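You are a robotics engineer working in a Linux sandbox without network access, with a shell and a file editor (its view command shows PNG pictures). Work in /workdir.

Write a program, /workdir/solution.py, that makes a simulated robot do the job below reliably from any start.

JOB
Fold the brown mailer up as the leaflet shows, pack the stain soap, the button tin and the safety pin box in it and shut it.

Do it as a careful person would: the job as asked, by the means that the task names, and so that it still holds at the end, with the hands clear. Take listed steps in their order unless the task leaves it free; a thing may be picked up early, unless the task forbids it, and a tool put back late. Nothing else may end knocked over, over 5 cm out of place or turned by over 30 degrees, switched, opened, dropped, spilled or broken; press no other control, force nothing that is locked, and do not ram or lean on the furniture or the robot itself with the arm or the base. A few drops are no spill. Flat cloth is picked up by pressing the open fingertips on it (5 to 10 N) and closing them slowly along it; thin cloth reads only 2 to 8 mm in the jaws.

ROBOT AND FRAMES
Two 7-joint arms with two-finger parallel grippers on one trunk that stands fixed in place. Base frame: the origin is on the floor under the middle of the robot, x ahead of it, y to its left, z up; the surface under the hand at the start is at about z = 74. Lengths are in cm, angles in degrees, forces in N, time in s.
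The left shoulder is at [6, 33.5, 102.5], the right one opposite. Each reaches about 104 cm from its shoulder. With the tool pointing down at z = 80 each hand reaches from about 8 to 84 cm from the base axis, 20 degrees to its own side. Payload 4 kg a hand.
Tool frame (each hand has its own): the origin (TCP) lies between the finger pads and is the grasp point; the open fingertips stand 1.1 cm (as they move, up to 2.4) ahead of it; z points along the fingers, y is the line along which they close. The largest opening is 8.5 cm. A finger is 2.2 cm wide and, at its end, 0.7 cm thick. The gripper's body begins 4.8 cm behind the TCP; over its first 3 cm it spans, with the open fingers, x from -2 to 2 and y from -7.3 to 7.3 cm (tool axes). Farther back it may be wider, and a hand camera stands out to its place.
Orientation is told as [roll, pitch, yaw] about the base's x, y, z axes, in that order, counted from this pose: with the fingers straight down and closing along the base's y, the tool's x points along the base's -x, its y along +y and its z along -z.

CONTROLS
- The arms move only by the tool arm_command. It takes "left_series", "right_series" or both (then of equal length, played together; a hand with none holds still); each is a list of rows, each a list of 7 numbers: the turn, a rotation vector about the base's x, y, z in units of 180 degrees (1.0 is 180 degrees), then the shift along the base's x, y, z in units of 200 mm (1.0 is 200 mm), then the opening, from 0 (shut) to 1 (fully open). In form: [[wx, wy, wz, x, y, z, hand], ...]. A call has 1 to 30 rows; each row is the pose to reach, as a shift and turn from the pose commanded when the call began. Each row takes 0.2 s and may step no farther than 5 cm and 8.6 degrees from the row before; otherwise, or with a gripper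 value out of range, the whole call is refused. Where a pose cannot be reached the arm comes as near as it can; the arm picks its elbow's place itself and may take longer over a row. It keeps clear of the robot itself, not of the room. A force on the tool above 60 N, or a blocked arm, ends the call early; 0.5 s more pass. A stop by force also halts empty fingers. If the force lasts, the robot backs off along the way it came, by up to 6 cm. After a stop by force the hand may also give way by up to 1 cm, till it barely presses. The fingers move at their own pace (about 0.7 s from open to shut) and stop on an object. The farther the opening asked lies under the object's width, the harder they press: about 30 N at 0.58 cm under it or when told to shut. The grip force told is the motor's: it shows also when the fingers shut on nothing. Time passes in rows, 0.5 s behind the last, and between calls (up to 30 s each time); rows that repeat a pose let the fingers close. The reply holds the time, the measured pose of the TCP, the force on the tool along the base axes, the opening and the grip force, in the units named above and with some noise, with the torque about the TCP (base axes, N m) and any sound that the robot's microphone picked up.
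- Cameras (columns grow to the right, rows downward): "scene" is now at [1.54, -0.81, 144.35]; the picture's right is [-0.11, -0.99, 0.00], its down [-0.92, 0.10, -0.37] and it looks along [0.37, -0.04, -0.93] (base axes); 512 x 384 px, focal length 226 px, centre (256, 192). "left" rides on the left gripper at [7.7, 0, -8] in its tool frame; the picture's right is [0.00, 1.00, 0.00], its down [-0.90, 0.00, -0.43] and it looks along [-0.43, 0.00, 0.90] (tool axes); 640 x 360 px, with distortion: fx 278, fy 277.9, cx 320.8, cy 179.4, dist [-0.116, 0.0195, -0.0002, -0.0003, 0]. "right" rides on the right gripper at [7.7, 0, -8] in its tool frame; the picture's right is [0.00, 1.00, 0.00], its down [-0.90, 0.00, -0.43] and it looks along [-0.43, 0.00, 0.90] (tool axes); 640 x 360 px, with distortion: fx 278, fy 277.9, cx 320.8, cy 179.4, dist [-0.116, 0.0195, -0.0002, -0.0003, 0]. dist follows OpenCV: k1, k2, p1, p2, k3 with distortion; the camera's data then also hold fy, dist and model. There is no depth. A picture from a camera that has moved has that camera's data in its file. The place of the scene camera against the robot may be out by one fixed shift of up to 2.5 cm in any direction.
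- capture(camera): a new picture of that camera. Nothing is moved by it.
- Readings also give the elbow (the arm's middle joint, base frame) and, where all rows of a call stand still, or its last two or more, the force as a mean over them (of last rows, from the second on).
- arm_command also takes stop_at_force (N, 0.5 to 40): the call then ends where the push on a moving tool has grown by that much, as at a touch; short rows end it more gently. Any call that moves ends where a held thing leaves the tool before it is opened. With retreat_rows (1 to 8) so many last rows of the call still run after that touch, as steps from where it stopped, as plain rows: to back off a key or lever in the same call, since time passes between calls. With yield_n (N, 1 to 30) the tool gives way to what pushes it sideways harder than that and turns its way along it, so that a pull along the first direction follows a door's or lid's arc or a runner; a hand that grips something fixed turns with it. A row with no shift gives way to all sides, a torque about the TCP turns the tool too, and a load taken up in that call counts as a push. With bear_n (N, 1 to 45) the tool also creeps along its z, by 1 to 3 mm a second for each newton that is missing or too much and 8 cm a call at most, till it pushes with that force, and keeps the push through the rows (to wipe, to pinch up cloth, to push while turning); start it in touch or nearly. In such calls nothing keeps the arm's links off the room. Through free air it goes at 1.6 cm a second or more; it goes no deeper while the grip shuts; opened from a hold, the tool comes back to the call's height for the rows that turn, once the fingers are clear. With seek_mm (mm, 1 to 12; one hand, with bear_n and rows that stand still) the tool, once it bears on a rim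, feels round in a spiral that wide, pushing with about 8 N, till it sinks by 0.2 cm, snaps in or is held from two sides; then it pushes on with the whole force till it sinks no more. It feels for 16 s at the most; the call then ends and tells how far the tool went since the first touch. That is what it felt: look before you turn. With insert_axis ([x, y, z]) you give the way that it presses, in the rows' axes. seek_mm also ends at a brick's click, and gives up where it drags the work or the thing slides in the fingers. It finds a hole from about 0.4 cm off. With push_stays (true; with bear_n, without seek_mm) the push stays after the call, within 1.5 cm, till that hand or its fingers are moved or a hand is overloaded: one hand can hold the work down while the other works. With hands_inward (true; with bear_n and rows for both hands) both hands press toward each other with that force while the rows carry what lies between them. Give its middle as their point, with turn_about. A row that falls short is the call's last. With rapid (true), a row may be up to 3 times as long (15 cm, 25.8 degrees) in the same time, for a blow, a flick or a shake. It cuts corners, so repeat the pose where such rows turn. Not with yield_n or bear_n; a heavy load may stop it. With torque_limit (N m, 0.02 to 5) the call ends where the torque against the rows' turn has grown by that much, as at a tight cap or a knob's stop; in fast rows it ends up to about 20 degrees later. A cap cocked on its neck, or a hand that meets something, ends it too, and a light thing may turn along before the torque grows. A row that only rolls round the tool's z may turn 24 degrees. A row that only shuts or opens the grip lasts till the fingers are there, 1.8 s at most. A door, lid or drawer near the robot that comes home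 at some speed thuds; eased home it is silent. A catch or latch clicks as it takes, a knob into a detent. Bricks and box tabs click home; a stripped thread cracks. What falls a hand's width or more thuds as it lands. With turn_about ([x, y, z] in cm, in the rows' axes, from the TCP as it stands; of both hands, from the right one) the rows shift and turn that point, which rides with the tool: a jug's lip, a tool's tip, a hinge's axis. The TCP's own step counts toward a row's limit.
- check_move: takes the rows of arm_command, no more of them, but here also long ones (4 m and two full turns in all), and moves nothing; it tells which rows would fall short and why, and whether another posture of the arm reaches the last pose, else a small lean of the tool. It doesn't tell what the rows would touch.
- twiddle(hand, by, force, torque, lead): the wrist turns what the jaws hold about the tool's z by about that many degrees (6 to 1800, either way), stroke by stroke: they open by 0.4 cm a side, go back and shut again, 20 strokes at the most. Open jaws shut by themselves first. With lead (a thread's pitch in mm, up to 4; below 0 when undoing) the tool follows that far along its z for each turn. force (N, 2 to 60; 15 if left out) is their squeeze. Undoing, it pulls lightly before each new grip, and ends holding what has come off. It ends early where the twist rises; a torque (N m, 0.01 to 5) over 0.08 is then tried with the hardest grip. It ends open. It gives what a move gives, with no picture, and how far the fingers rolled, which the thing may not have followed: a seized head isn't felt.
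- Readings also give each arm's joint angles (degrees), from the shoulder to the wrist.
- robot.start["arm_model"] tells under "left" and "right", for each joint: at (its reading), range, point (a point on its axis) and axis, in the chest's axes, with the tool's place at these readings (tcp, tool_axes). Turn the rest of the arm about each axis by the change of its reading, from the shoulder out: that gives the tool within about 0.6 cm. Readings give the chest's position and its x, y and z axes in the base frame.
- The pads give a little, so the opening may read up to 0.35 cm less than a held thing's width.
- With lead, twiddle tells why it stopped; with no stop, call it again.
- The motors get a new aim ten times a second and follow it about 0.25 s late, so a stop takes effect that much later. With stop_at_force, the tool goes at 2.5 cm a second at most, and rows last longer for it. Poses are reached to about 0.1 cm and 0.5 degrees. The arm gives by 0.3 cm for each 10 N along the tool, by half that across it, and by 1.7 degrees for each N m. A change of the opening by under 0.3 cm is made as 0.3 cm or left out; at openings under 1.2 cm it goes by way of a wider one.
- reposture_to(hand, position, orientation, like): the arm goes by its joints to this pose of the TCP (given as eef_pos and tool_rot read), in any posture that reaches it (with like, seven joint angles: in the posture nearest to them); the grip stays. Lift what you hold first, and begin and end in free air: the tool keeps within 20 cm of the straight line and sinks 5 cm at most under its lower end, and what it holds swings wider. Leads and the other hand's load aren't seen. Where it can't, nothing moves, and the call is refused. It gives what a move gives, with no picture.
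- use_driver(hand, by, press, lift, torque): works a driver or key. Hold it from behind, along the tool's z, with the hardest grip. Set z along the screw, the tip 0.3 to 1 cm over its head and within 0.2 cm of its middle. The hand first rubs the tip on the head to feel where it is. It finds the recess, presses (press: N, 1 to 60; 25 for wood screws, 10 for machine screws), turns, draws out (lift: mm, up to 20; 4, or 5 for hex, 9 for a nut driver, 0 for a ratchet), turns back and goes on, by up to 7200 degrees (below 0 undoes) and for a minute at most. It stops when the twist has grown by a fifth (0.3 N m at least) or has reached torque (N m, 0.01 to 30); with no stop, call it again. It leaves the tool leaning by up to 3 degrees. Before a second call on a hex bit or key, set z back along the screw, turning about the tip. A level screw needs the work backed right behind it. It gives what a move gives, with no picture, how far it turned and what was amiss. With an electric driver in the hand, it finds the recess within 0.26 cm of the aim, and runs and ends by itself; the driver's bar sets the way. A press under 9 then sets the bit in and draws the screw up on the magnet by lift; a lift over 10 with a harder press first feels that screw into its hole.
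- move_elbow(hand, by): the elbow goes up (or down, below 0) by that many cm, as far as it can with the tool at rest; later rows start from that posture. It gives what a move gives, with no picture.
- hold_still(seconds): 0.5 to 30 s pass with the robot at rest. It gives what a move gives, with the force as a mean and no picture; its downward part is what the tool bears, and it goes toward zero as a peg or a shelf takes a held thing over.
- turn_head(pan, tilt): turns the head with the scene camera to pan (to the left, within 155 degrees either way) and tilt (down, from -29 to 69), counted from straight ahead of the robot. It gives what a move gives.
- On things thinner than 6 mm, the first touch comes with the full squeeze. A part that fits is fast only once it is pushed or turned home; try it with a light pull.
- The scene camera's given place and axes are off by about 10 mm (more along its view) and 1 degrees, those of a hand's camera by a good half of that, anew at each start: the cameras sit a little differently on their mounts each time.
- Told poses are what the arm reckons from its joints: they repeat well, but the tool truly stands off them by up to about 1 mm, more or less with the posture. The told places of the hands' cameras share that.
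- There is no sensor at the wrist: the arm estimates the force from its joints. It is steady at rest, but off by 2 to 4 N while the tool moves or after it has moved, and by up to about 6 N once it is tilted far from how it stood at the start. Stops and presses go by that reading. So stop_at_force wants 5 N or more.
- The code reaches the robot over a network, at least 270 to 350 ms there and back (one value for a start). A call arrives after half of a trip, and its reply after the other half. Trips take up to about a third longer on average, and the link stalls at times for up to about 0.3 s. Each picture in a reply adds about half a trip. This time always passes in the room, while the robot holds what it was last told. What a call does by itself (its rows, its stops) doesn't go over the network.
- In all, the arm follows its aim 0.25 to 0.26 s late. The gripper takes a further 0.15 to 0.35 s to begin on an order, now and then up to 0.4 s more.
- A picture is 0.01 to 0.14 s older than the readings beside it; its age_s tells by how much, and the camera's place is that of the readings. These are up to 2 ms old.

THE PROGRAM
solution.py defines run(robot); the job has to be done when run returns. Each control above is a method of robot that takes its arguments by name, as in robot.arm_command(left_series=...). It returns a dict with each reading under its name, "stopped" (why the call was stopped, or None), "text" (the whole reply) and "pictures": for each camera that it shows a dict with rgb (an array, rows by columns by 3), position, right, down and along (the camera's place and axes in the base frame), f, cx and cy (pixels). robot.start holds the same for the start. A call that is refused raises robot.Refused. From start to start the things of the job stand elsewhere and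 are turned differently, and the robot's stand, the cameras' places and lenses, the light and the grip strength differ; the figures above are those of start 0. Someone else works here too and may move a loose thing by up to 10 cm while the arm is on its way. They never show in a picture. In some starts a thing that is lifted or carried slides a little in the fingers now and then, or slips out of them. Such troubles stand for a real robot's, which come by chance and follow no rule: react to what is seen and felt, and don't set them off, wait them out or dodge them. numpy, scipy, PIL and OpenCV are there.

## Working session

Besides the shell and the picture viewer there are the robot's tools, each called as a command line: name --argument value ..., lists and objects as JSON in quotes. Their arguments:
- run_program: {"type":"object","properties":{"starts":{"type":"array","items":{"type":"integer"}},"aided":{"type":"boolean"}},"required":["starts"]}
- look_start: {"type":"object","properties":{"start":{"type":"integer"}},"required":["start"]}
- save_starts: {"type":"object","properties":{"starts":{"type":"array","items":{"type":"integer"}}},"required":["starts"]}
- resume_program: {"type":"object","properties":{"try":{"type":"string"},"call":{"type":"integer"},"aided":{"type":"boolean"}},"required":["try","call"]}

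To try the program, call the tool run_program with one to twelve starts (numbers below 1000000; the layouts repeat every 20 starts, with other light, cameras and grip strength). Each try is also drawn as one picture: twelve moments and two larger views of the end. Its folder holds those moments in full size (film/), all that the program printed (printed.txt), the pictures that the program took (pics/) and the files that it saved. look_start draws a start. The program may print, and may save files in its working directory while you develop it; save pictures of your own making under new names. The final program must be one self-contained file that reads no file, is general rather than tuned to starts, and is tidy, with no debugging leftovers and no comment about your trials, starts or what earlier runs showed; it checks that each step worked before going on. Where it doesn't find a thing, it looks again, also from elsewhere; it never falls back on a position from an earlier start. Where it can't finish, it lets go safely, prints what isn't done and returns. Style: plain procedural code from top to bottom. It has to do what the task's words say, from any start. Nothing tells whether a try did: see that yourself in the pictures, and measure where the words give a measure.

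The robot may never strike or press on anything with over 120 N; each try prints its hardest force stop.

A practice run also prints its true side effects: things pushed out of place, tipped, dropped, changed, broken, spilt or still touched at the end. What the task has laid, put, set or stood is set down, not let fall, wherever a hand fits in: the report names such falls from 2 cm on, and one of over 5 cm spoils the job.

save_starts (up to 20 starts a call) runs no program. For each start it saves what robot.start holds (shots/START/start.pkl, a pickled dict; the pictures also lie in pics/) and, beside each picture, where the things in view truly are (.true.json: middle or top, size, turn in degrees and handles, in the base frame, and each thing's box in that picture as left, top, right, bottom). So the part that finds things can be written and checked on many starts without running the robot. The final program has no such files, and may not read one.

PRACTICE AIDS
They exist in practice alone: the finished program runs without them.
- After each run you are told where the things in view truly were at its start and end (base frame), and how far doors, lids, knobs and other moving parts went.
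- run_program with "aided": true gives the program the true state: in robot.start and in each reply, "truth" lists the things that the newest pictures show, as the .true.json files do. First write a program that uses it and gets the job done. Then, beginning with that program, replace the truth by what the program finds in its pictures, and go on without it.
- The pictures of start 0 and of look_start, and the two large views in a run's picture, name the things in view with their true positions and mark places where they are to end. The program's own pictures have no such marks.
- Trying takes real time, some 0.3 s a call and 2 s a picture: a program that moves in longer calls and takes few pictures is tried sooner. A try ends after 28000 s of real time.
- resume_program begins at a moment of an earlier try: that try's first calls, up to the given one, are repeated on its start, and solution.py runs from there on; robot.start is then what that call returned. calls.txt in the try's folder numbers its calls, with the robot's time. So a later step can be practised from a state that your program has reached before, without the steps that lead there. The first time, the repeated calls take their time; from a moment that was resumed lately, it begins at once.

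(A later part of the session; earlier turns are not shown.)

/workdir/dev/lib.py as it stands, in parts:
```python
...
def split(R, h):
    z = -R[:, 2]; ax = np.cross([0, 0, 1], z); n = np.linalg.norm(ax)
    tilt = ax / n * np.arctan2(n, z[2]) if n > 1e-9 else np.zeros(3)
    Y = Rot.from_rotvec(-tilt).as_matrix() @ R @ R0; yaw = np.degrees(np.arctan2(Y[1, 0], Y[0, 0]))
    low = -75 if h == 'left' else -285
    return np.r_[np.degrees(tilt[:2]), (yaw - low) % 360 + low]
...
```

```bash
cd /workdir; grep -n "def look_inside" -A32 solution.py; grep -n "^def run" -A70 solution.py; for s in 80 81 82 83 84 85 86 87 88 89; do ls runs/089_start$s/pics/*.png | tail -8 | xargs -n1 basename | tr '\n' ' '; echo; done
```

```text
1435:def look_inside(name):
1436-    """Finds the mailer and a thing on its floor. Returns the thing's corners in the mailer's frame."""
1437-    go(RIGHT, [at(-3.5, 0, 16, lean(0, 0, 0), 1)])
1438-    view = take_view(RIGHT)
1439-    locate([take_view(LEFT), view])
1440-    place, sighting = spot_good(name, view)
1441-    if place is None or not is_inside(place):
1442-        raise Stuck(f'the {name} is not in the mailer')
1443-    return on_mailer(good_corners(name, fit_good(name, [sighting], place, CARD, 5)[0]))
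1444-
1445-
1446-def nudge(corners, side):
1447-    """Pushes a thing along the floor to one end of the mailer, with the shut fingers."""
1448-    u, reach = corners[:, 0].mean(), corners[:, 1] * side
1449-
1450-    def beside(gap, z):
1451-        return at(u + .3 - z * np.tan(np.radians(SLANT)), (reach.min() - 1.25 - gap) * side, z, lean(-SLANT, 0, 0))
1452-
1453-    way = 7.3 - reach.max()
1454-    go(RIGHT, [beside(.3, 12)] * 3 + [beside(.3, .9)], speed=3)
1455-    go(RIGHT, [beside(-way, .9)] * 2 + [beside(.5 - way, .9)], speed=.5)
1456-    go(RIGHT, [beside(.5 - way, 12)])
1457-
1458-
1459-def lies_well(name, corners):
1460-    """Whether a thing lies square in the mailer and behind the way of the tuck."""
1461-    return corners[:, 0].min() > -4.7 and np.ptp(corners[:, 1]) < GOODS[name][1] + 1.5
1462-
1463-
1464-def pack(name, u, v, side):
1465-    """Sets a thing down in the mailer and pushes it on toward one end. With side 0 it goes between the others."""
1466-    if not side:
1467-        v += np.clip(np.mean(list(now['gap'].values())), -1, .3)
1614:def run(robot):
1615-    begin(robot)
1616-    try:
1617-        survey()
1618-        for step in steps():
1619-            attempt(*step)
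1620-    except (Stuck, robot.Refused) as trouble:
1621-        let_go()
1622-        print(f"Not done, from {now['task']} on: {trouble}")
476_right.png 478_right.png 480_right.png 487_left.png 494_right.png 495_left.png 518_left.png 519_right.png 
461_right.png 464_right.png 466_right.png 474_left.png 480_right.png 481_left.png 505_left.png 506_right.png 
472_right.png 475_right.png 477_right.png 486_left.png 492_right.png 493_left.png 516_left.png 517_right.png 
461_right.png 463_right.png 465_right.png 473_left.png 479_right.png 480_left.png 503_left.png 504_right.png 
471_right.png 473_right.png 475_right.png 483_left.png 490_right.png 491_left.png 517_left.png 518_right.png 
466_right.png 469_right.png 471_right.png 479_left.png 485_right.png 486_left.png 509_left.png 510_right.png 
489_right.png 491_right.png 493_right.png 501_left.png 507_right.png 508_left.png 531_left.png 532_right.png 
459_right.png 461_right.png 463_right.png 471_left.png 478_right.png 479_left.png 502_left.png 503_right.png 
476_right.png 478_right.png 480_right.png 488_left.png 494_right.png 495_left.png 518_left.png 519_right.png 
505_right.png 507_right.png 509_right.png 516_left.png 522_right.png 523_left.png 546_left.png 547_right.png 
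```

```bash
cd /workdir; cat > dev/verify.py <<'EOF'
import sys,cv2,glob,numpy as np
# montage of the last look into the mailer and the last picture of each try
runs=sorted(glob.glob(f'runs/{sys.argv[1]}_*'))
a,b=[],[]
for r in runs:
    fs=sorted(glob.glob(r+'/pics/*_right.png'))
    for f,l in ((fs[-2],a),(fs[-1],b)):
        im=cv2.imread(f)[::-1,::-1].copy()
        cv2.putText(im,r.split('/')[-1]+' '+f.split('/')[-1][:-4],(4,16),0,.55,(0,0,255),2)
        l.append(im)
for l,n in ((a,'v/in.png'),(b,'v/end.png')):
    while len(l)%3: l.append(np.zeros_like(l[0]))
    cv2.imwrite(n,np.vstack([np.hstack(l[i:i+3]) for i in range(0,len(l),3)]))
EOF
python3 dev/verify.py 089; ls runs/089_start80 runs/089_start80/film
```

```text
runs/089_start80:
calls.txt
film
film.png
pics
printed.txt
solution.py

runs/089_start80/film:
00_0s.png
01_38s.png
02_81s.png
03_129s.png
04_180s.png
05_263s.png
06_433s.png
07_607s.png
08_795s.png
09_944s.png
10_1106s.png
11_1244s.png
```

View /workdir/v/in.png

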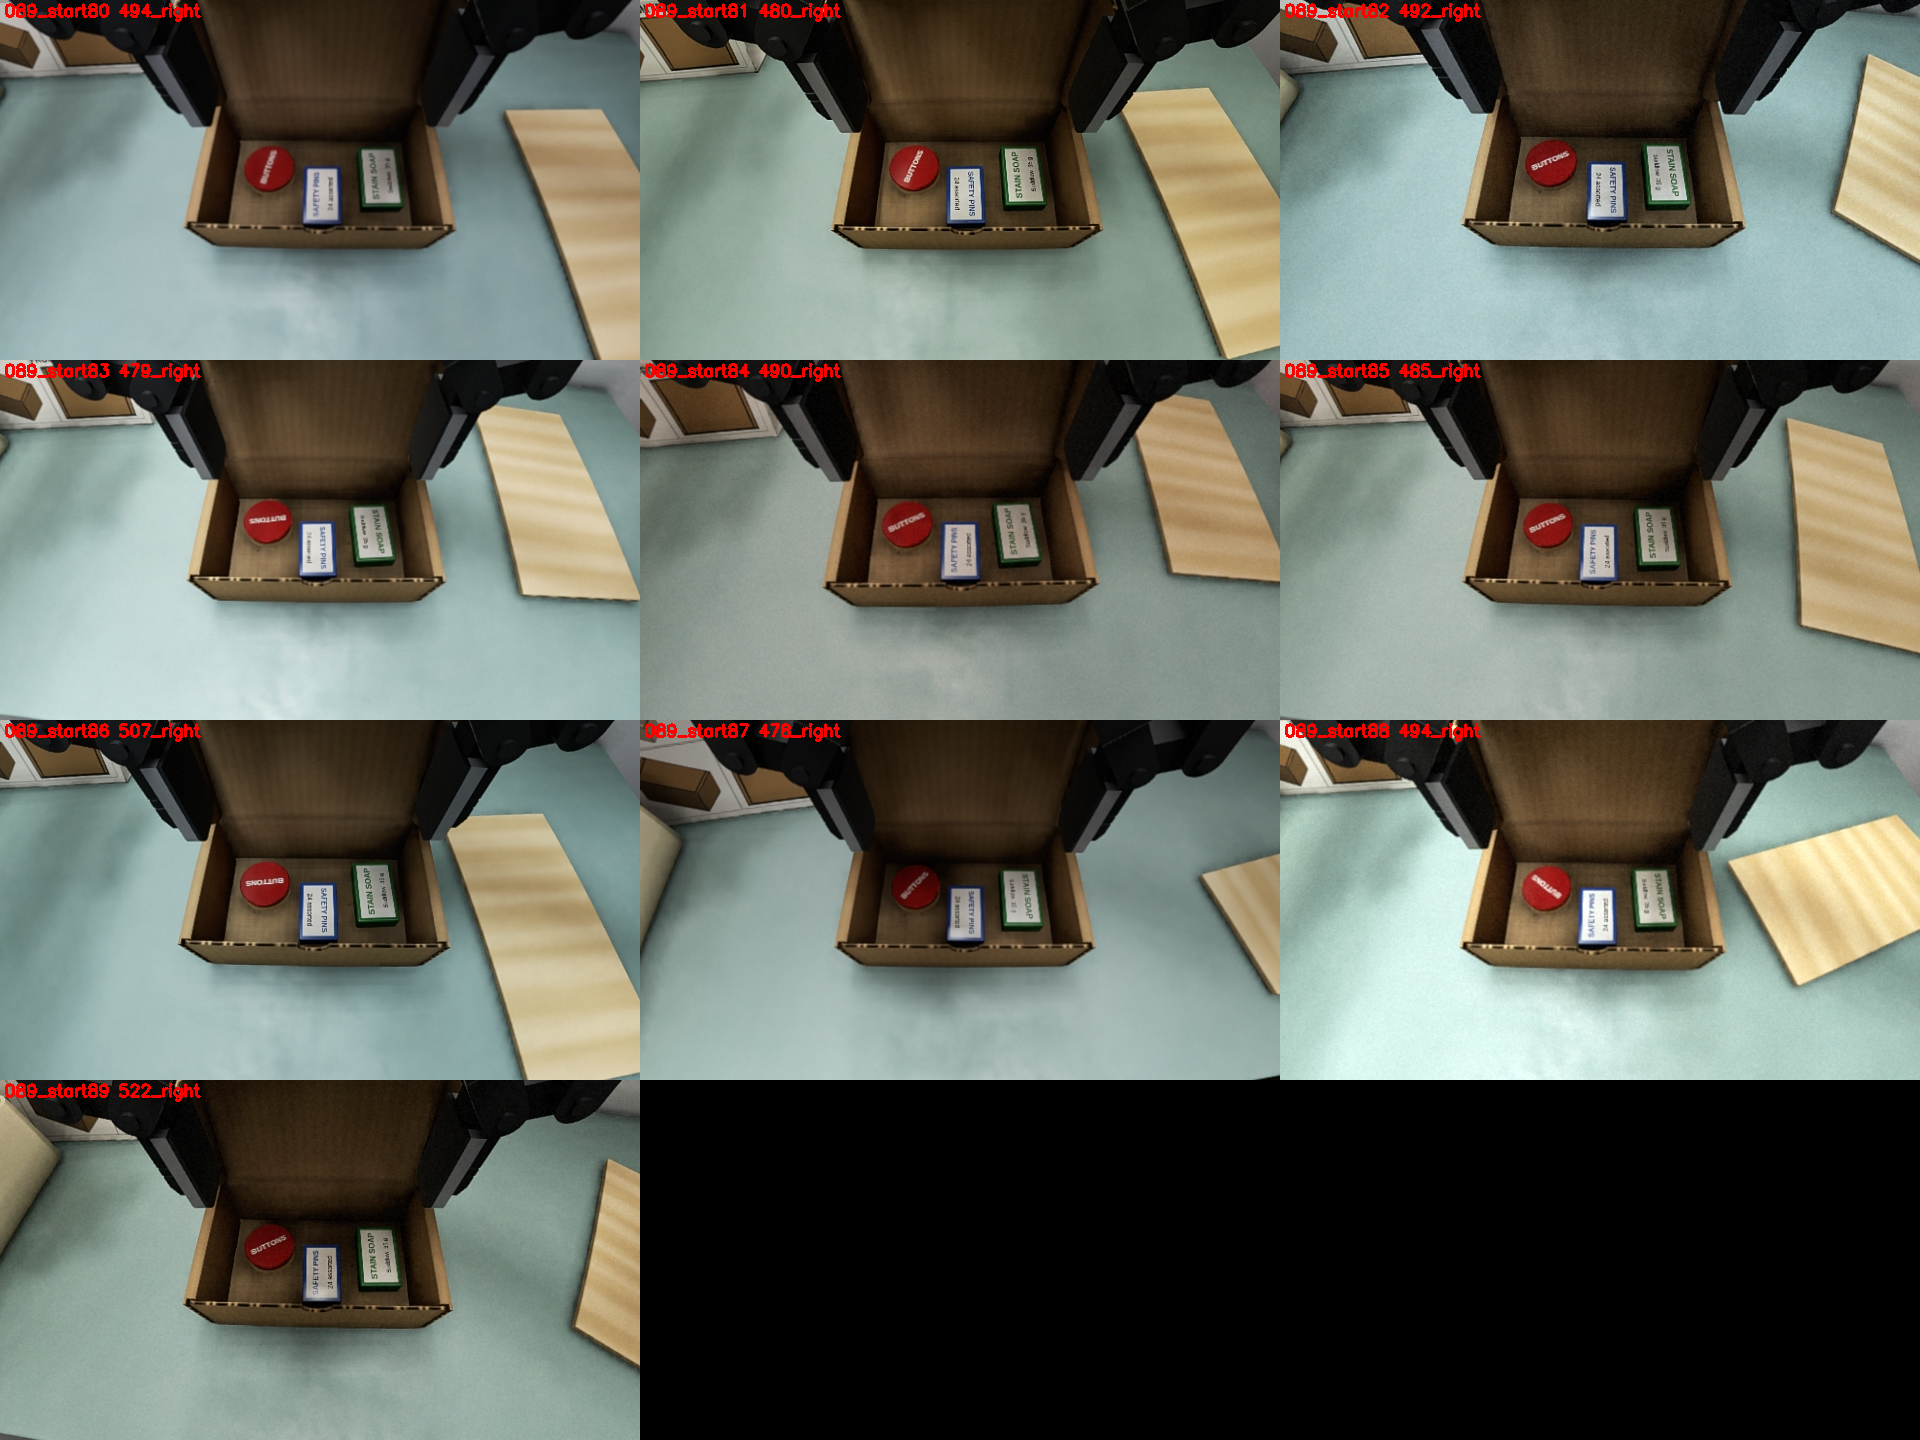

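View /workdir/v/end.png

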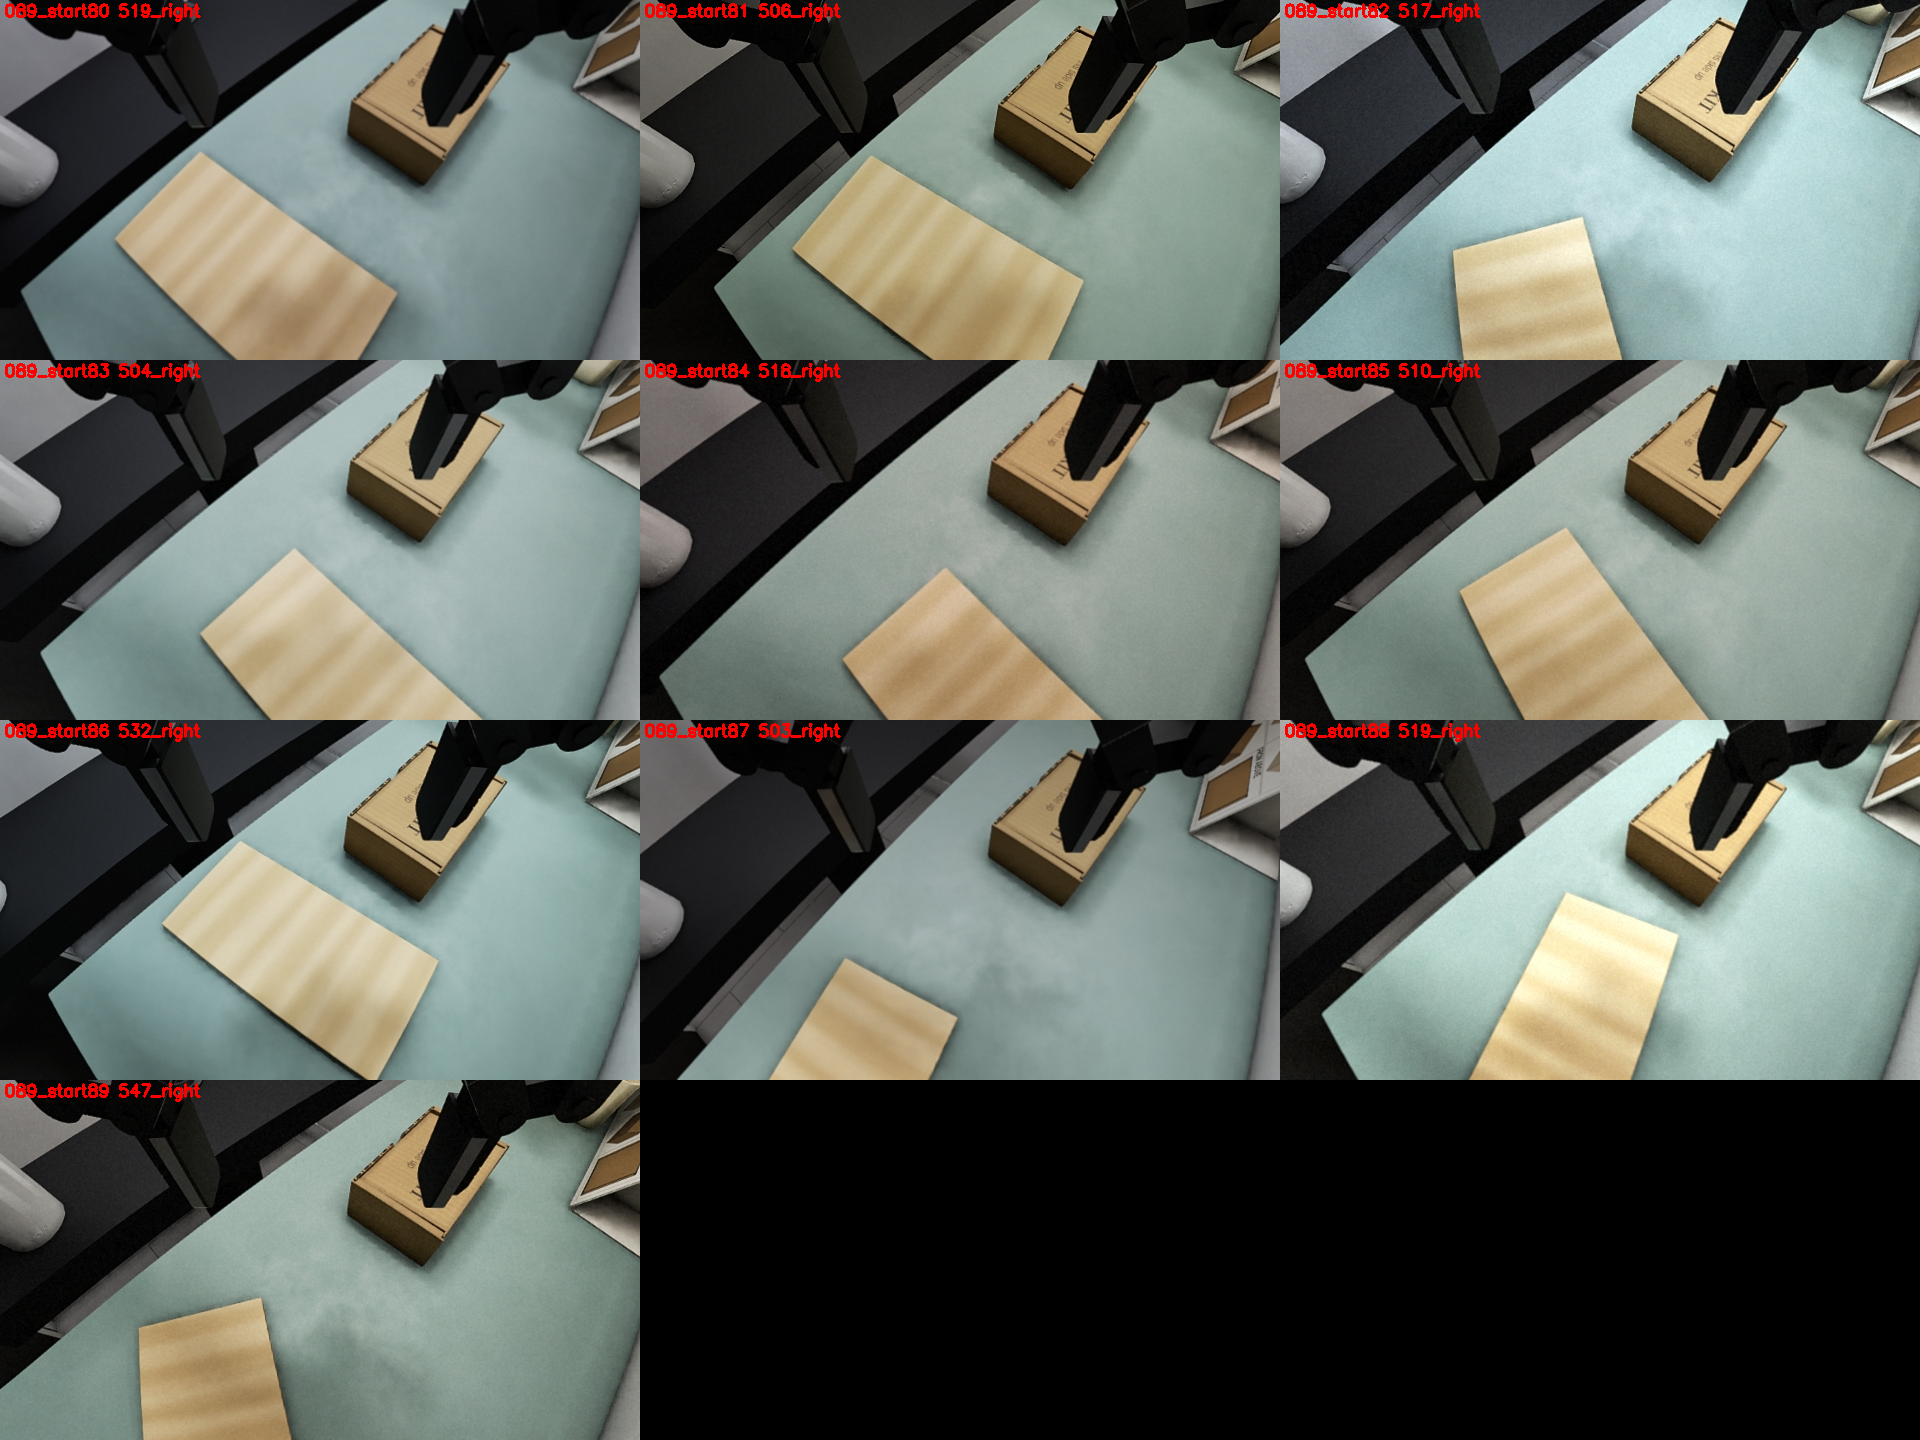

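run_program --starts '[90,91,92,93,94,95,96,97,98,99]' --aided false

```text
start 90: the program ran to its end; ended at 1368 s after 489 calls; force stops 1, the hardest at 60 N; side effects: none; picture: runs/090_start90/film.png
truly, at the start (base frame, cm): brown mailer middle [43.7, 26.6, 74.1], turned -122.0 degrees; stain soap middle [48.4, -17.4, 75.7], turned 22.0 degrees; brown mailer inside top [44.0, 26.4, 74.3], turned -122.0 degrees; button tin middle [51.1, -25.9, 75.7], turned 18.0 degrees; safety pin box middle [45.8, -9.3, 75.7], turned 13.0 degrees; goods board middle [48.4, -17.4, 74.4], turned 18.0 degrees; brown mailer back wall middle [51.2, 22.0, 74.1], turned to -0.0 degrees (shut 90.0, open 0.0); brown mailer left outer wall middle [50.2, 37.3, 74.1], turned to -0.0 degrees (shut 90.0, open 0.0); brown mailer left back ear middle [57.1, 31.8, 74.1], turned to 0.0 degrees (shut 90.0, open 0.0); brown mailer front wall middle [36.2, 31.2, 74.1], turned to 0.0 degrees (shut 90.0, open 0.0); brown mailer left wall top middle [52.1, 40.2, 74.1], turned to 0.0 degrees (shut 90.0, open 0.0); brown mailer left front ear middle [42.3, 41.0, 74.1], turned to -0.0 degrees (shut 90.0, open 0.0); brown mailer right outer wall middle [37.1, 16.0, 74.1], turned to -0.0 degrees (shut 90.0, open 0.0); brown mailer right back ear middle [45.0, 12.3, 74.1], turned to 0.0 degrees (shut 90.0, open 0.0); brown mailer lid middle [58.5, 17.4, 74.1], turned to -0.0 degrees (shut 90.0, open 0.0); brown mailer left lid wing middle [64.1, 26.4, 74.1], turned to 0.0 degrees (shut 90.0, open 0.0)
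truly, at the end (base frame, cm): brown mailer left wall top middle [42.8, 20.5, 80.5], turned to 89.3 degrees (shut 90.0, open 0.0); brown mailer right wall top middle [42.6, 2.4, 80.5], turned to 86.8 degrees (shut 90.0, open 0.0); brown mailer left outer wall middle [42.8, 20.8, 77.3], turned to 89.6 degrees (shut 90.0, open 0.0); brown mailer right outer wall middle [42.6, 2.1, 77.3], turned to 89.6 degrees (shut 90.0, open 0.0); brown mailer left lid wing middle [42.8, 19.7, 78.0], turned to 89.4 degrees (shut 90.0, open 0.0); brown mailer right lid wing middle [42.7, 3.2, 78.0], turned to 89.0 degrees (shut 90.0, open 0.0); brown mailer left inner wall middle [42.8, 20.1, 77.4], turned to 90.0 degrees (shut 90.0, open 0.0); brown mailer right inner wall middle [42.6, 2.8, 77.4], turned to 92.6 degrees (shut 90.0, open 0.0); goods board middle [48.4, -17.4, 74.4], turned 18.0 degrees; brown mailer lid middle [42.7, 11.4, 80.3], turned to 90.5 degrees (shut 90.0, open 0.0); brown mailer back wall middle [48.3, 11.4, 77.3], turned to 91.2 degrees (shut 90.0, open 0.0); brown mailer front wall middle [37.0, 11.5, 77.3], turned to 89.2 degrees (shut 90.0, open 0.0); mailer leaflet middle [67.5, 59.0, 88.3], turned -90.0 degrees; orange t-shirt middle [42.1, 72.6, 77.7], its own corners (two of the hem, then the upper outer ends) [[42.6, 64.7, 74.6], [41.7, 71.9, 74.6], [51.9, 77.5, 74.6], [34.4, 67.1, 74.6]], the middle of its top edge [44.4, 81.0, 75.0], 20% lying open; dryer basket middle [43.0, 72.3, 78.5], turned 0.0 degrees
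truly, parts that move: brown mailer back wall turns from 90 (shut) to 0 (open) degrees: -0 at the start, -0 to 136.1 on the way, 91.2 at the end; brown mailer left outer wall turns from 90 (shut) to 0 (open) degrees: -0 at the start, -0.1 to 90.4 on the way, 89.6 at the end; brown mailer left back ear turns from 90 (shut) to 0 (open) degrees: 0 at the start, -3.1 to 148.3 on the way, 89.5 at the end; brown mailer front wall turns from 90 (shut) to 0 (open) degrees: 0 at the start, 0 to 136.5 on the way, 89.2 at the end; brown mailer left wall top turns from 90 (shut) to 0 (open) degrees: 0 at the start, 0 to 99.4 on the way, 89.3 at the end; brown mailer left front ear turns from 90 (shut) to 0 (open) degrees: -0 at the start, -3.6 to 147.2 on the way, 89.5 at the end; brown mailer right outer wall turns from 90 (shut) to 0 (open) degrees: -0 at the start, -0.1 to 90.4 on the way, 89.6 at the end; brown mailer right back ear turns from 90 (shut) to 0 (open) degrees: 0 at the start, -3.1 to 145.6 on the way, 89.5 at the end
lifting the lid: stopped in row 1 (right hand): the force on the tool passed its limit at 60 N (the readings are from after the stop); the commanded pose is now the measured one

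start 91: the program ran to its end; ended at 1288 s after 468 calls; force stops 0; side effects: none; picture: runs/090_start91/film.png
truly, at the start (base frame, cm): brown mailer middle [46.3, 18.6, 74.1], turned -64.0 degrees; stain soap middle [52.4, -13.6, 75.7], turned -68.0 degrees; brown mailer inside top [46.7, 18.8, 74.3], turned -64.0 degrees; button tin middle [43.8, -16.4, 75.7], turned -72.0 degrees; safety pin box middle [60.4, -11.0, 75.7], turned -77.0 degrees; goods board middle [52.4, -13.6, 74.4], turned -72.0 degrees; brown mailer back wall middle [54.2, 22.5, 74.1], turned to -0.0 degrees (shut 90.0, open 0.0); brown mailer left back ear middle [49.0, 32.7, 74.1], turned to 0.0 degrees (shut 90.0, open 0.0); brown mailer left outer wall middle [40.8, 29.8, 74.1], turned to -0.0 degrees (shut 90.0, open 0.0); brown mailer left wall top middle [39.2, 32.9, 74.1], turned to 0.0 degrees (shut 90.0, open 0.0); brown mailer lid middle [61.9, 26.3, 74.1], turned to -0.0 degrees (shut 90.0, open 0.0); brown mailer front wall middle [38.4, 14.7, 74.1], turned to 0.0 degrees (shut 90.0, open 0.0); brown mailer left lid wing middle [57.3, 35.7, 74.1], turned to 0.0 degrees (shut 90.0, open 0.0); brown mailer left front ear middle [33.4, 25.1, 74.1], turned to -0.0 degrees (shut 90.0, open 0.0); brown mailer right back ear middle [59.1, 12.1, 74.1], turned to 0.0 degrees (shut 90.0, open 0.0); brown mailer right inner wall middle [54.9, 1.2, 74.1], turned to 0.0 degrees (shut 90.0, open 0.0)
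truly, at the end (base frame, cm): brown mailer right wall top middle [42.9, 0.9, 80.5], turned to 85.4 degrees (shut 90.0, open 0.0); brown mailer left wall top middle [43.0, 19.0, 80.5], turned to 89.0 degrees (shut 90.0, open 0.0); brown mailer right outer wall middle [42.9, 0.6, 77.3], turned to 89.6 degrees (shut 90.0, open 0.0); brown mailer left outer wall middle [43.0, 19.3, 77.3], turned to 89.6 degrees (shut 90.0, open 0.0); brown mailer right lid wing middle [43.0, 1.7, 78.0], turned to 89.0 degrees (shut 90.0, open 0.0); brown mailer left lid wing middle [43.0, 18.1, 78.0], turned to 90.3 degrees (shut 90.0, open 0.0); brown mailer right inner wall middle [42.9, 1.3, 77.4], turned to 93.9 degrees (shut 90.0, open 0.0); brown mailer left inner wall middle [43.0, 18.6, 77.4], turned to 90.3 degrees (shut 90.0, open 0.0); goods board middle [52.4, -13.6, 74.4], turned -72.0 degrees; brown mailer lid middle [43.0, 9.9, 80.3], turned to 90.5 degrees (shut 90.0, open 0.0); brown mailer tuck flap middle [37.5, 10.0, 77.3], turned to 89.1 degrees (shut 90.0, open 0.0); brown mailer back wall middle [48.5, 9.9, 77.3], turned to 91.1 degrees (shut 90.0, open 0.0); brown mailer front wall middle [37.2, 10.0, 77.3], turned to 89.2 degrees (shut 90.0, open 0.0); mailer leaflet middle [67.5, 59.0, 88.3], turned -90.0 degrees; orange t-shirt middle [42.1, 72.6, 77.7], its own corners (two of the hem, then the upper outer ends) [[42.5, 64.7, 74.6], [41.7, 71.9, 74.6], [51.9, 77.5, 74.6], [34.4, 67.1, 74.6]], the middle of its top edge [44.4, 81.0, 75.0], 20% lying open; dryer basket middle [43.0, 72.3, 78.5], turned 0.0 degrees
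truly, parts that move: brown mailer back wall turns from 90 (shut) to 0 (open) degrees: -0 at the start, -0 to 136.4 on the way, 91.1 at the end; brown mailer left back ear turns from 90 (shut) to 0 (open) degrees: 0 at the start, -3.5 to 146.2 on the way, 89.5 at the end; brown mailer left outer wall turns from 90 (shut) to 0 (open) degrees: -0 at the start, -0.1 to 90.4 on the way, 89.6 at the end; brown mailer left wall top turns from 90 (shut) to 0 (open) degrees: 0 at the start, 0 to 99.5 on the way, 89 at the end; brown mailer lid turns from 90 (shut) to 0 (open) degrees: -0 at the start, -37.7 to 90.5 on the way, 90.5 at the end; brown mailer front wall turns from 90 (shut) to 0 (open) degrees: 0 at the start, 0 to 136.3 on the way, 89.2 at the end; brown mailer left lid wing turns from 90 (shut) to 0 (open) degrees: 0 at the start, 0 to 152.4 on the way, 90.3 at the end; brown mailer left front ear turns from 90 (shut) to 0 (open) degrees: -0 at the start, -3.3 to 149.4 on the way, 89.5 at the end

start 92: the program ran to its end; ended at 1228 s after 453 calls; force stops 0; side effects: none; picture: runs/090_start92/film.png
truly, at the start (base frame, cm): brown mailer middle [34.3, 19.8, 74.1], turned -83.0 degrees; stain soap middle [47.8, -19.1, 75.7], turned 65.0 degrees; brown mailer inside top [34.7, 19.8, 74.3], turned -83.0 degrees; button tin middle [55.7, -23.4, 75.7], turned 61.0 degrees; safety pin box middle [40.4, -15.1, 75.7], turned 56.0 degrees; goods board middle [47.8, -19.1, 74.4], turned 61.0 degrees; brown mailer back wall middle [43.0, 20.9, 74.1], turned to -0.0 degrees (shut 90.0, open 0.0); brown mailer right back ear middle [44.3, 9.4, 74.1], turned to 0.0 degrees (shut 90.0, open 0.0); brown mailer lid middle [51.6,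 21.9, 74.1], turned to -0.0 degrees (shut 90.0, open 0.0); brown mailer right lid wing middle [52.9, 11.5, 74.1], turned to 0.0 degrees (shut 90.0, open 0.0); brown mailer right outer wall middle [35.8, 7.4, 74.1], turned to -0.0 degrees (shut 90.0, open 0.0); brown mailer right wall top middle [36.2, 3.9, 74.1], turned to 0.0 degrees (shut 90.0, open 0.0); brown mailer left back ear middle [41.5, 32.3, 74.1], turned to 0.0 degrees (shut 90.0, open 0.0); brown mailer right inner wall middle [36.7, 0.5, 74.1], turned to 0.0 degrees (shut 90.0, open 0.0); brown mailer front wall middle [25.6, 18.7, 74.1], turned to -0.0 degrees (shut 90.0, open 0.0); brown mailer left lid wing middle [50.3, 32.4, 74.1], turned to 0.0 degrees (shut 90.0, open 0.0)
truly, at the end (base frame, cm): brown mailer right wall top middle [43.1, 1.0, 80.5], turned to 85.8 degrees (shut 90.0, open 0.0); brown mailer left wall top middle [42.7, 19.0, 80.5], turned to 89.5 degrees (shut 90.0, open 0.0); brown mailer right outer wall middle [43.1, 0.6, 77.3], turned to 89.6 degrees (shut 90.0, open 0.0); brown mailer right lid wing middle [43.2, 1.8, 77.9], turned to 89.0 degrees (shut 90.0, open 0.0); brown mailer left outer wall middle [42.7, 19.4, 77.3], turned to 89.6 degrees (shut 90.0, open 0.0); brown mailer right inner wall middle [43.1, 1.4, 77.4], turned to 93.5 degrees (shut 90.0, open 0.0); brown mailer left lid wing middle [42.8, 18.2, 77.9], turned to 89.0 degrees (shut 90.0, open 0.0); brown mailer left inner wall middle [42.7, 18.6, 77.4], turned to 89.9 degrees (shut 90.0, open 0.0); goods board middle [47.8, -19.1, 74.4], turned 61.0 degrees; brown mailer lid middle [42.9, 10.0, 80.3], turned to 90.8 degrees (shut 90.0, open 0.0); brown mailer back wall middle [48.5, 10.1, 77.3],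 turned to 91.2 degrees (shut 90.0, open 0.0); brown mailer front wall middle [37.2, 9.9, 77.3], turned to 89.2 degrees (shut 90.0, open 0.0); mailer leaflet middle [67.5, 54.0, 88.3], turned -90.0 degrees; orange t-shirt middle [42.1, 67.6, 77.7], its own corners (two of the hem, then the upper outer ends) [[42.5, 59.7, 74.6], [41.7, 66.9, 74.6], [51.9, 72.5, 74.6], [34.4, 62.1, 74.6]], the middle of its top edge [44.4, 76.0, 75.0], 20% lying open; dryer basket middle [43.0, 67.3, 78.5], turned 0.0 degrees
truly, parts that move: brown mailer back wall turns from 90 (shut) to 0 (open) degrees: -0 at the start, -0 to 135.8 on the way, 91.2 at the end; brown mailer right back ear turns from 90 (shut) to 0 (open) degrees: 0 at the start, -2.5 to 145.9 on the way, 89.5 at the end; brown mailer lid turns from 90 (shut) to 0 (open) degrees: -0 at the start, -36.6 to 90.9 on the way, 90.8 at the end; brown mailer right lid wing turns from 90 (shut) to 0 (open) degrees: 0 at the start, -29.9 to 150.1 on the way, 89 at the end; brown mailer right outer wall turns from 90 (shut) to 0 (open) degrees: -0 at the start, -0 to 90.4 on the way, 89.6 at the end; brown mailer right wall top turns from 90 (shut) to 0 (open) degrees: 0 at the start, 0 to 99.6 on the way, 85.8 at the end; brown mailer left back ear turns from 90 (shut) to 0 (open) degrees: 0 at the start, -2.5 to 146.6 on the way, 89.5 at the end; brown mailer right inner wall turns from 90 (shut) to 0 (open) degrees: 0 at the start, -0.1 to 109 on the way, 93.5 at the end

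start 93: the program ran to its end; ended at 1265 s after 456 calls; force stops 0; side effects: none; picture: runs/090_start93/film.png
truly, at the start (base frame, cm): brown mailer middle [43.2, 19.6, 74.1], turned -83.0 degrees; stain soap middle [55.8, -14.7, 75.7], turned 86.0 degrees; brown mailer inside top [43.6, 19.6, 74.3], turned -83.0 degrees; button tin middle [64.7, -16.0, 75.7], turned 82.0 degrees; safety pin box middle [47.3, -13.4, 75.7], turned 77.0 degrees; brown mailer back wall middle [52.0, 20.6, 74.1], turned to -0.0 degrees (shut 90.0, open 0.0); brown mailer lid middle [60.6, 21.7, 74.1], turned to -0.0 degrees (shut 90.0, open 0.0); brown mailer left back ear middle [50.4, 32.0, 74.1], turned to 0.0 degrees (shut 90.0, open 0.0); brown mailer right back ear middle [53.2, 9.2, 74.1], turned to 0.0 degrees (shut 90.0, open 0.0); brown mailer left outer wall middle [41.7, 32.0, 74.1], turned to -0.0 degrees (shut 90.0, open 0.0); brown mailer left lid wing middle [59.3, 32.1, 74.1], turned to 0.0 degrees (shut 90.0, open 0.0); brown mailer right outer wall middle [44.8, 7.1, 74.1], turned to -0.0 degrees (shut 90.0, open 0.0); brown mailer right lid wing middle [61.9, 11.3, 74.1], turned to 0.0 degrees (shut 90.0, open 0.0); brown mailer front wall middle [34.5, 18.5, 74.1], turned to 0.0 degrees (shut 90.0, open 0.0); brown mailer left wall top middle [41.3, 35.4, 74.1], turned to 0.0 degrees (shut 90.0, open 0.0); brown mailer right wall top middle [45.2, 3.7, 74.1], turned to 0.0 degrees (shut 90.0, open 0.0)
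truly, at the end (base frame, cm): brown mailer right wall top middle [42.6, 0.8, 80.5], turned to 85.4 degrees (shut 90.0, open 0.0); brown mailer left wall top middle [42.9, 18.8, 80.5], turned to 89.5 degrees (shut 90.0, open 0.0); brown mailer right outer wall middle [42.6, 0.5, 77.3], turned to 89.6 degrees (shut 90.0, open 0.0); brown mailer left outer wall middle [42.9, 19.2, 77.3], turned to 89.6 degrees (shut 90.0, open 0.0); brown mailer right lid wing middle [42.7, 1.6, 77.9], turned to 89.1 degrees (shut 90.0, open 0.0); brown mailer left lid wing middle [42.9, 18.1, 77.9], turned to 89.1 degrees (shut 90.0, open 0.0); brown mailer right inner wall middle [42.6, 1.2, 77.4], turned to 94.0 degrees (shut 90.0, open 0.0); brown mailer left inner wall middle [42.9, 18.5, 77.4], turned to 89.9 degrees (shut 90.0, open 0.0); goods board middle [55.7, -14.7, 74.4], turned 82.0 degrees; brown mailer lid middle [42.8, 9.8, 80.2], turned to 91.0 degrees (shut 90.0, open 0.0); brown mailer front wall middle [37.0, 9.9, 77.3], turned to 89.2 degrees (shut 90.0, open 0.0); brown mailer back wall middle [48.3, 9.7, 77.3], turned to 91.2 degrees (shut 90.0, open 0.0); mailer leaflet middle [67.5, 59.0, 88.3], turned -90.0 degrees; orange t-shirt middle [42.1, 72.6, 77.7], its own corners (two of the hem, then the upper outer ends) [[42.5, 64.7, 74.6], [41.7, 71.9, 74.6], [51.9, 77.5, 74.6], [34.4, 67.1, 74.6]], the middle of its top edge [44.4, 81.0, 75.0], 20% lying open; dryer basket middle [43.0, 72.3, 78.5], turned 0.0 degrees
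truly, parts that move: brown mailer back wall turns from 90 (shut) to 0 (open) degrees: -0 at the start, -0 to 136 on the way, 91.2 at the end; brown mailer lid turns from 90 (shut) to 0 (open) degrees: -0 at the start, -37.6 to 91 on the way, 91 at the end; brown mailer left back ear turns from 90 (shut) to 0 (open) degrees: 0 at the start, -2.9 to 147.2 on the way, 89.5 at the end; brown mailer right back ear turns from 90 (shut) to 0 (open) degrees: 0 at the start, -2.9 to 145.8 on the way, 89.5 at the end; brown mailer left outer wall turns from 90 (shut) to 0 (open) degrees: -0 at the start, -0.1 to 90.4 on the way, 89.6 at the end; brown mailer left lid wing turns from 90 (shut) to 0 (open) degrees: 0 at the start, 0 to 150.1 on the way, 89.1 at the end; brown mailer right outer wall turns from 90 (shut) to 0 (open) degrees: -0 at the start, -0.1 to 90.4 on the way, 89.6 at the end; brown mailer right lid wing turns from 90 (shut) to 0 (open) degrees: 0 at the start, -31.5 to 148.9 on the way, 89.1 at the end

start 94: the program ran to its end; ended at 1257 s after 460 calls; force stops 0; side effects: none; picture: runs/090_start94/film.png
truly, at the start (base frame, cm): brown mailer middle [36.8, 29.0, 74.1], turned -88.0 degrees; stain soap middle [54.5, -9.3, 75.7], turned 109.0 degrees; brown mailer inside top [37.2, 29.0, 74.3], turned -88.0 degrees; button tin middle [63.1, -7.0, 75.7], turned 105.0 degrees; safety pin box middle [46.2, -11.5, 75.7], turned 100.0 degrees; brown mailer lid middle [54.3, 29.6, 74.1], turned to -0.0 degrees (shut 90.0, open 0.0); brown mailer left lid wing middle [53.9, 40.2, 74.1], turned to 0.0 degrees (shut 90.0, open 0.0); brown mailer back wall middle [45.7, 29.3, 74.1], turned to -0.0 degrees (shut 90.0, open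 0.0); brown mailer left back ear middle [45.1, 40.8, 74.1], turned to 0.0 degrees (shut 90.0, open 0.0); brown mailer tuck flap middle [62.5, 29.9, 74.1], turned to -0.0 degrees (shut 90.0, open 0.0); brown mailer right lid wing middle [54.7, 19.1, 74.1], turned to 0.0 degrees (shut 90.0, open 0.0); brown mailer left outer wall middle [36.4, 41.5, 74.1], turned to -0.0 degrees (shut 90.0, open 0.0); brown mailer right back ear middle [45.9, 17.8, 74.1], turned to 0.0 degrees (shut 90.0, open 0.0); brown mailer left wall top middle [36.3, 45.0, 74.1], turned to 0.0 degrees (shut 90.0, open 0.0); brown mailer left inner wall middle [36.1, 48.4, 74.1], turned to 0.0 degrees (shut 90.0, open 0.0); mailer leaflet middle [67.5, 64.0, 88.3], turned -90.0 degrees
truly, at the end (base frame, cm): brown mailer right wall top middle [43.1, 2.0, 80.5], turned to 86.6 degrees (shut 90.0, open 0.0); brown mailer left wall top middle [42.8, 20.0, 80.5], turned to 90.1 degrees (shut 90.0, open 0.0); brown mailer left outer wall middle [42.8, 20.3, 77.3], turned to 89.6 degrees (shut 90.0, open 0.0); brown mailer right outer wall middle [43.1, 1.6, 77.3], turned to 89.6 degrees (shut 90.0, open 0.0); brown mailer right lid wing middle [43.1, 2.7, 78.0], turned to 89.0 degrees (shut 90.0, open 0.0); brown mailer left lid wing middle [42.9, 19.2, 78.0], turned to 90.0 degrees (shut 90.0, open 0.0); brown mailer right inner wall middle [43.1, 2.3, 77.4], turned to 92.7 degrees (shut 90.0, open 0.0); brown mailer left inner wall middle [42.8, 19.6, 77.4], turned to 89.3 degrees (shut 90.0, open 0.0); goods board middle [54.5, -9.3, 74.4], turned 105.0 degrees; brown mailer lid middle [43.0, 11.0, 80.3], turned to 90.4 degrees (shut 90.0, open 0.0); brown mailer tuck flap middle [37.5, 10.9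, 77.3], turned to 89.2 degrees (shut 90.0, open 0.0); brown mailer back wall middle [48.5, 11.1, 77.3], turned to 91.2 degrees (shut 90.0, open 0.0); brown mailer front wall middle [37.2, 10.9, 77.3], turned to 89.2 degrees (shut 90.0, open 0.0); mailer leaflet middle [67.5, 64.0, 88.3], turned -90.0 degrees
truly, parts that move: brown mailer lid turns from 90 (shut) to 0 (open) degrees: -0 at the start, -36.1 to 90.5 on the way, 90.4 at the end; brown mailer left lid wing turns from 90 (shut) to 0 (open) degrees: 0 at the start, 0 to 151.7 on the way, 90 at the end; brown mailer back wall turns from 90 (shut) to 0 (open) degrees: -0 at the start, -0 to 135.3 on the way, 91.2 at the end; brown mailer left back ear turns from 90 (shut) to 0 (open) degrees: 0 at the start, -1.8 to 144.3 on the way, 89.5 at the end; brown mailer tuck flap turns from 90 (shut) to 0 (open) degrees: -0 at the start, -0 to 141.3 on the way, 89.2 at the end; brown mailer right lid wing turns from 90 (shut) to 0 (open) degrees: 0 at the start, -28.8 to 149.1 on the way, 89 at the end; brown mailer left outer wall turns from 90 (shut) to 0 (open) degrees: -0 at the start, -0.1 to 90.4 on the way, 89.6 at the end; brown mailer right back ear turns from 90 (shut) to 0 (open) degrees: 0 at the start, -1.8 to 146.9 on the way, 89.5 at the end

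start 95: the program ran to its end; ended at 1216 s after 441 calls; force stops 0; side effects: none; picture: runs/090_start95/film.png
truly, at the start (base frame, cm): brown mailer middle [37.6, 12.8, 74.1], turned -92.0 degrees; stain soap middle [50.4, -28.5, 75.7], turned -97.0 degrees; brown mailer inside top [38.0, 12.8, 74.3], turned -92.0 degrees; button tin middle [41.5, -26.8, 75.7], turned -101.0 degrees; safety pin box middle [58.7, -30.1, 75.7], turned -106.0 degrees; brown mailer lid middle [55.1, 12.4, 74.1], turned to -0.0 degrees (shut 90.0, open 0.0); brown mailer back wall middle [46.4, 12.6, 74.1], turned to -0.0 degrees (shut 90.0, open 0.0); brown mailer right lid wing middle [54.8, 1.9, 74.1], turned to 0.0 degrees (shut 90.0, open 0.0); brown mailer tuck flap middle [63.3, 12.2, 74.1], turned to -0.0 degrees (shut 90.0, open 0.0); goods board middle [50.4, -28.5, 74.4], turned -101.0 degrees; brown mailer left lid wing middle [55.4, 22.9, 74.1], turned to 0.0 degrees (shut 90.0, open 0.0); brown mailer right back ear middle [46.0, 1.1, 74.1], turned to 0.0 degrees (shut 90.0, open 0.0); brown mailer left back ear middle [46.6, 24.1, 74.1], turned to 0.0 degrees (shut 90.0, open 0.0); brown mailer right outer wall middle [37.3, 0.3, 74.1], turned to -0.0 degrees (shut 90.0, open 0.0); brown mailer left outer wall middle [37.9, 25.3, 74.1], turned to -0.0 degrees (shut 90.0, open 0.0); brown mailer right wall top middle [37.2, -3.1, 74.1], turned to 0.0 degrees (shut 90.0, open 0.0)
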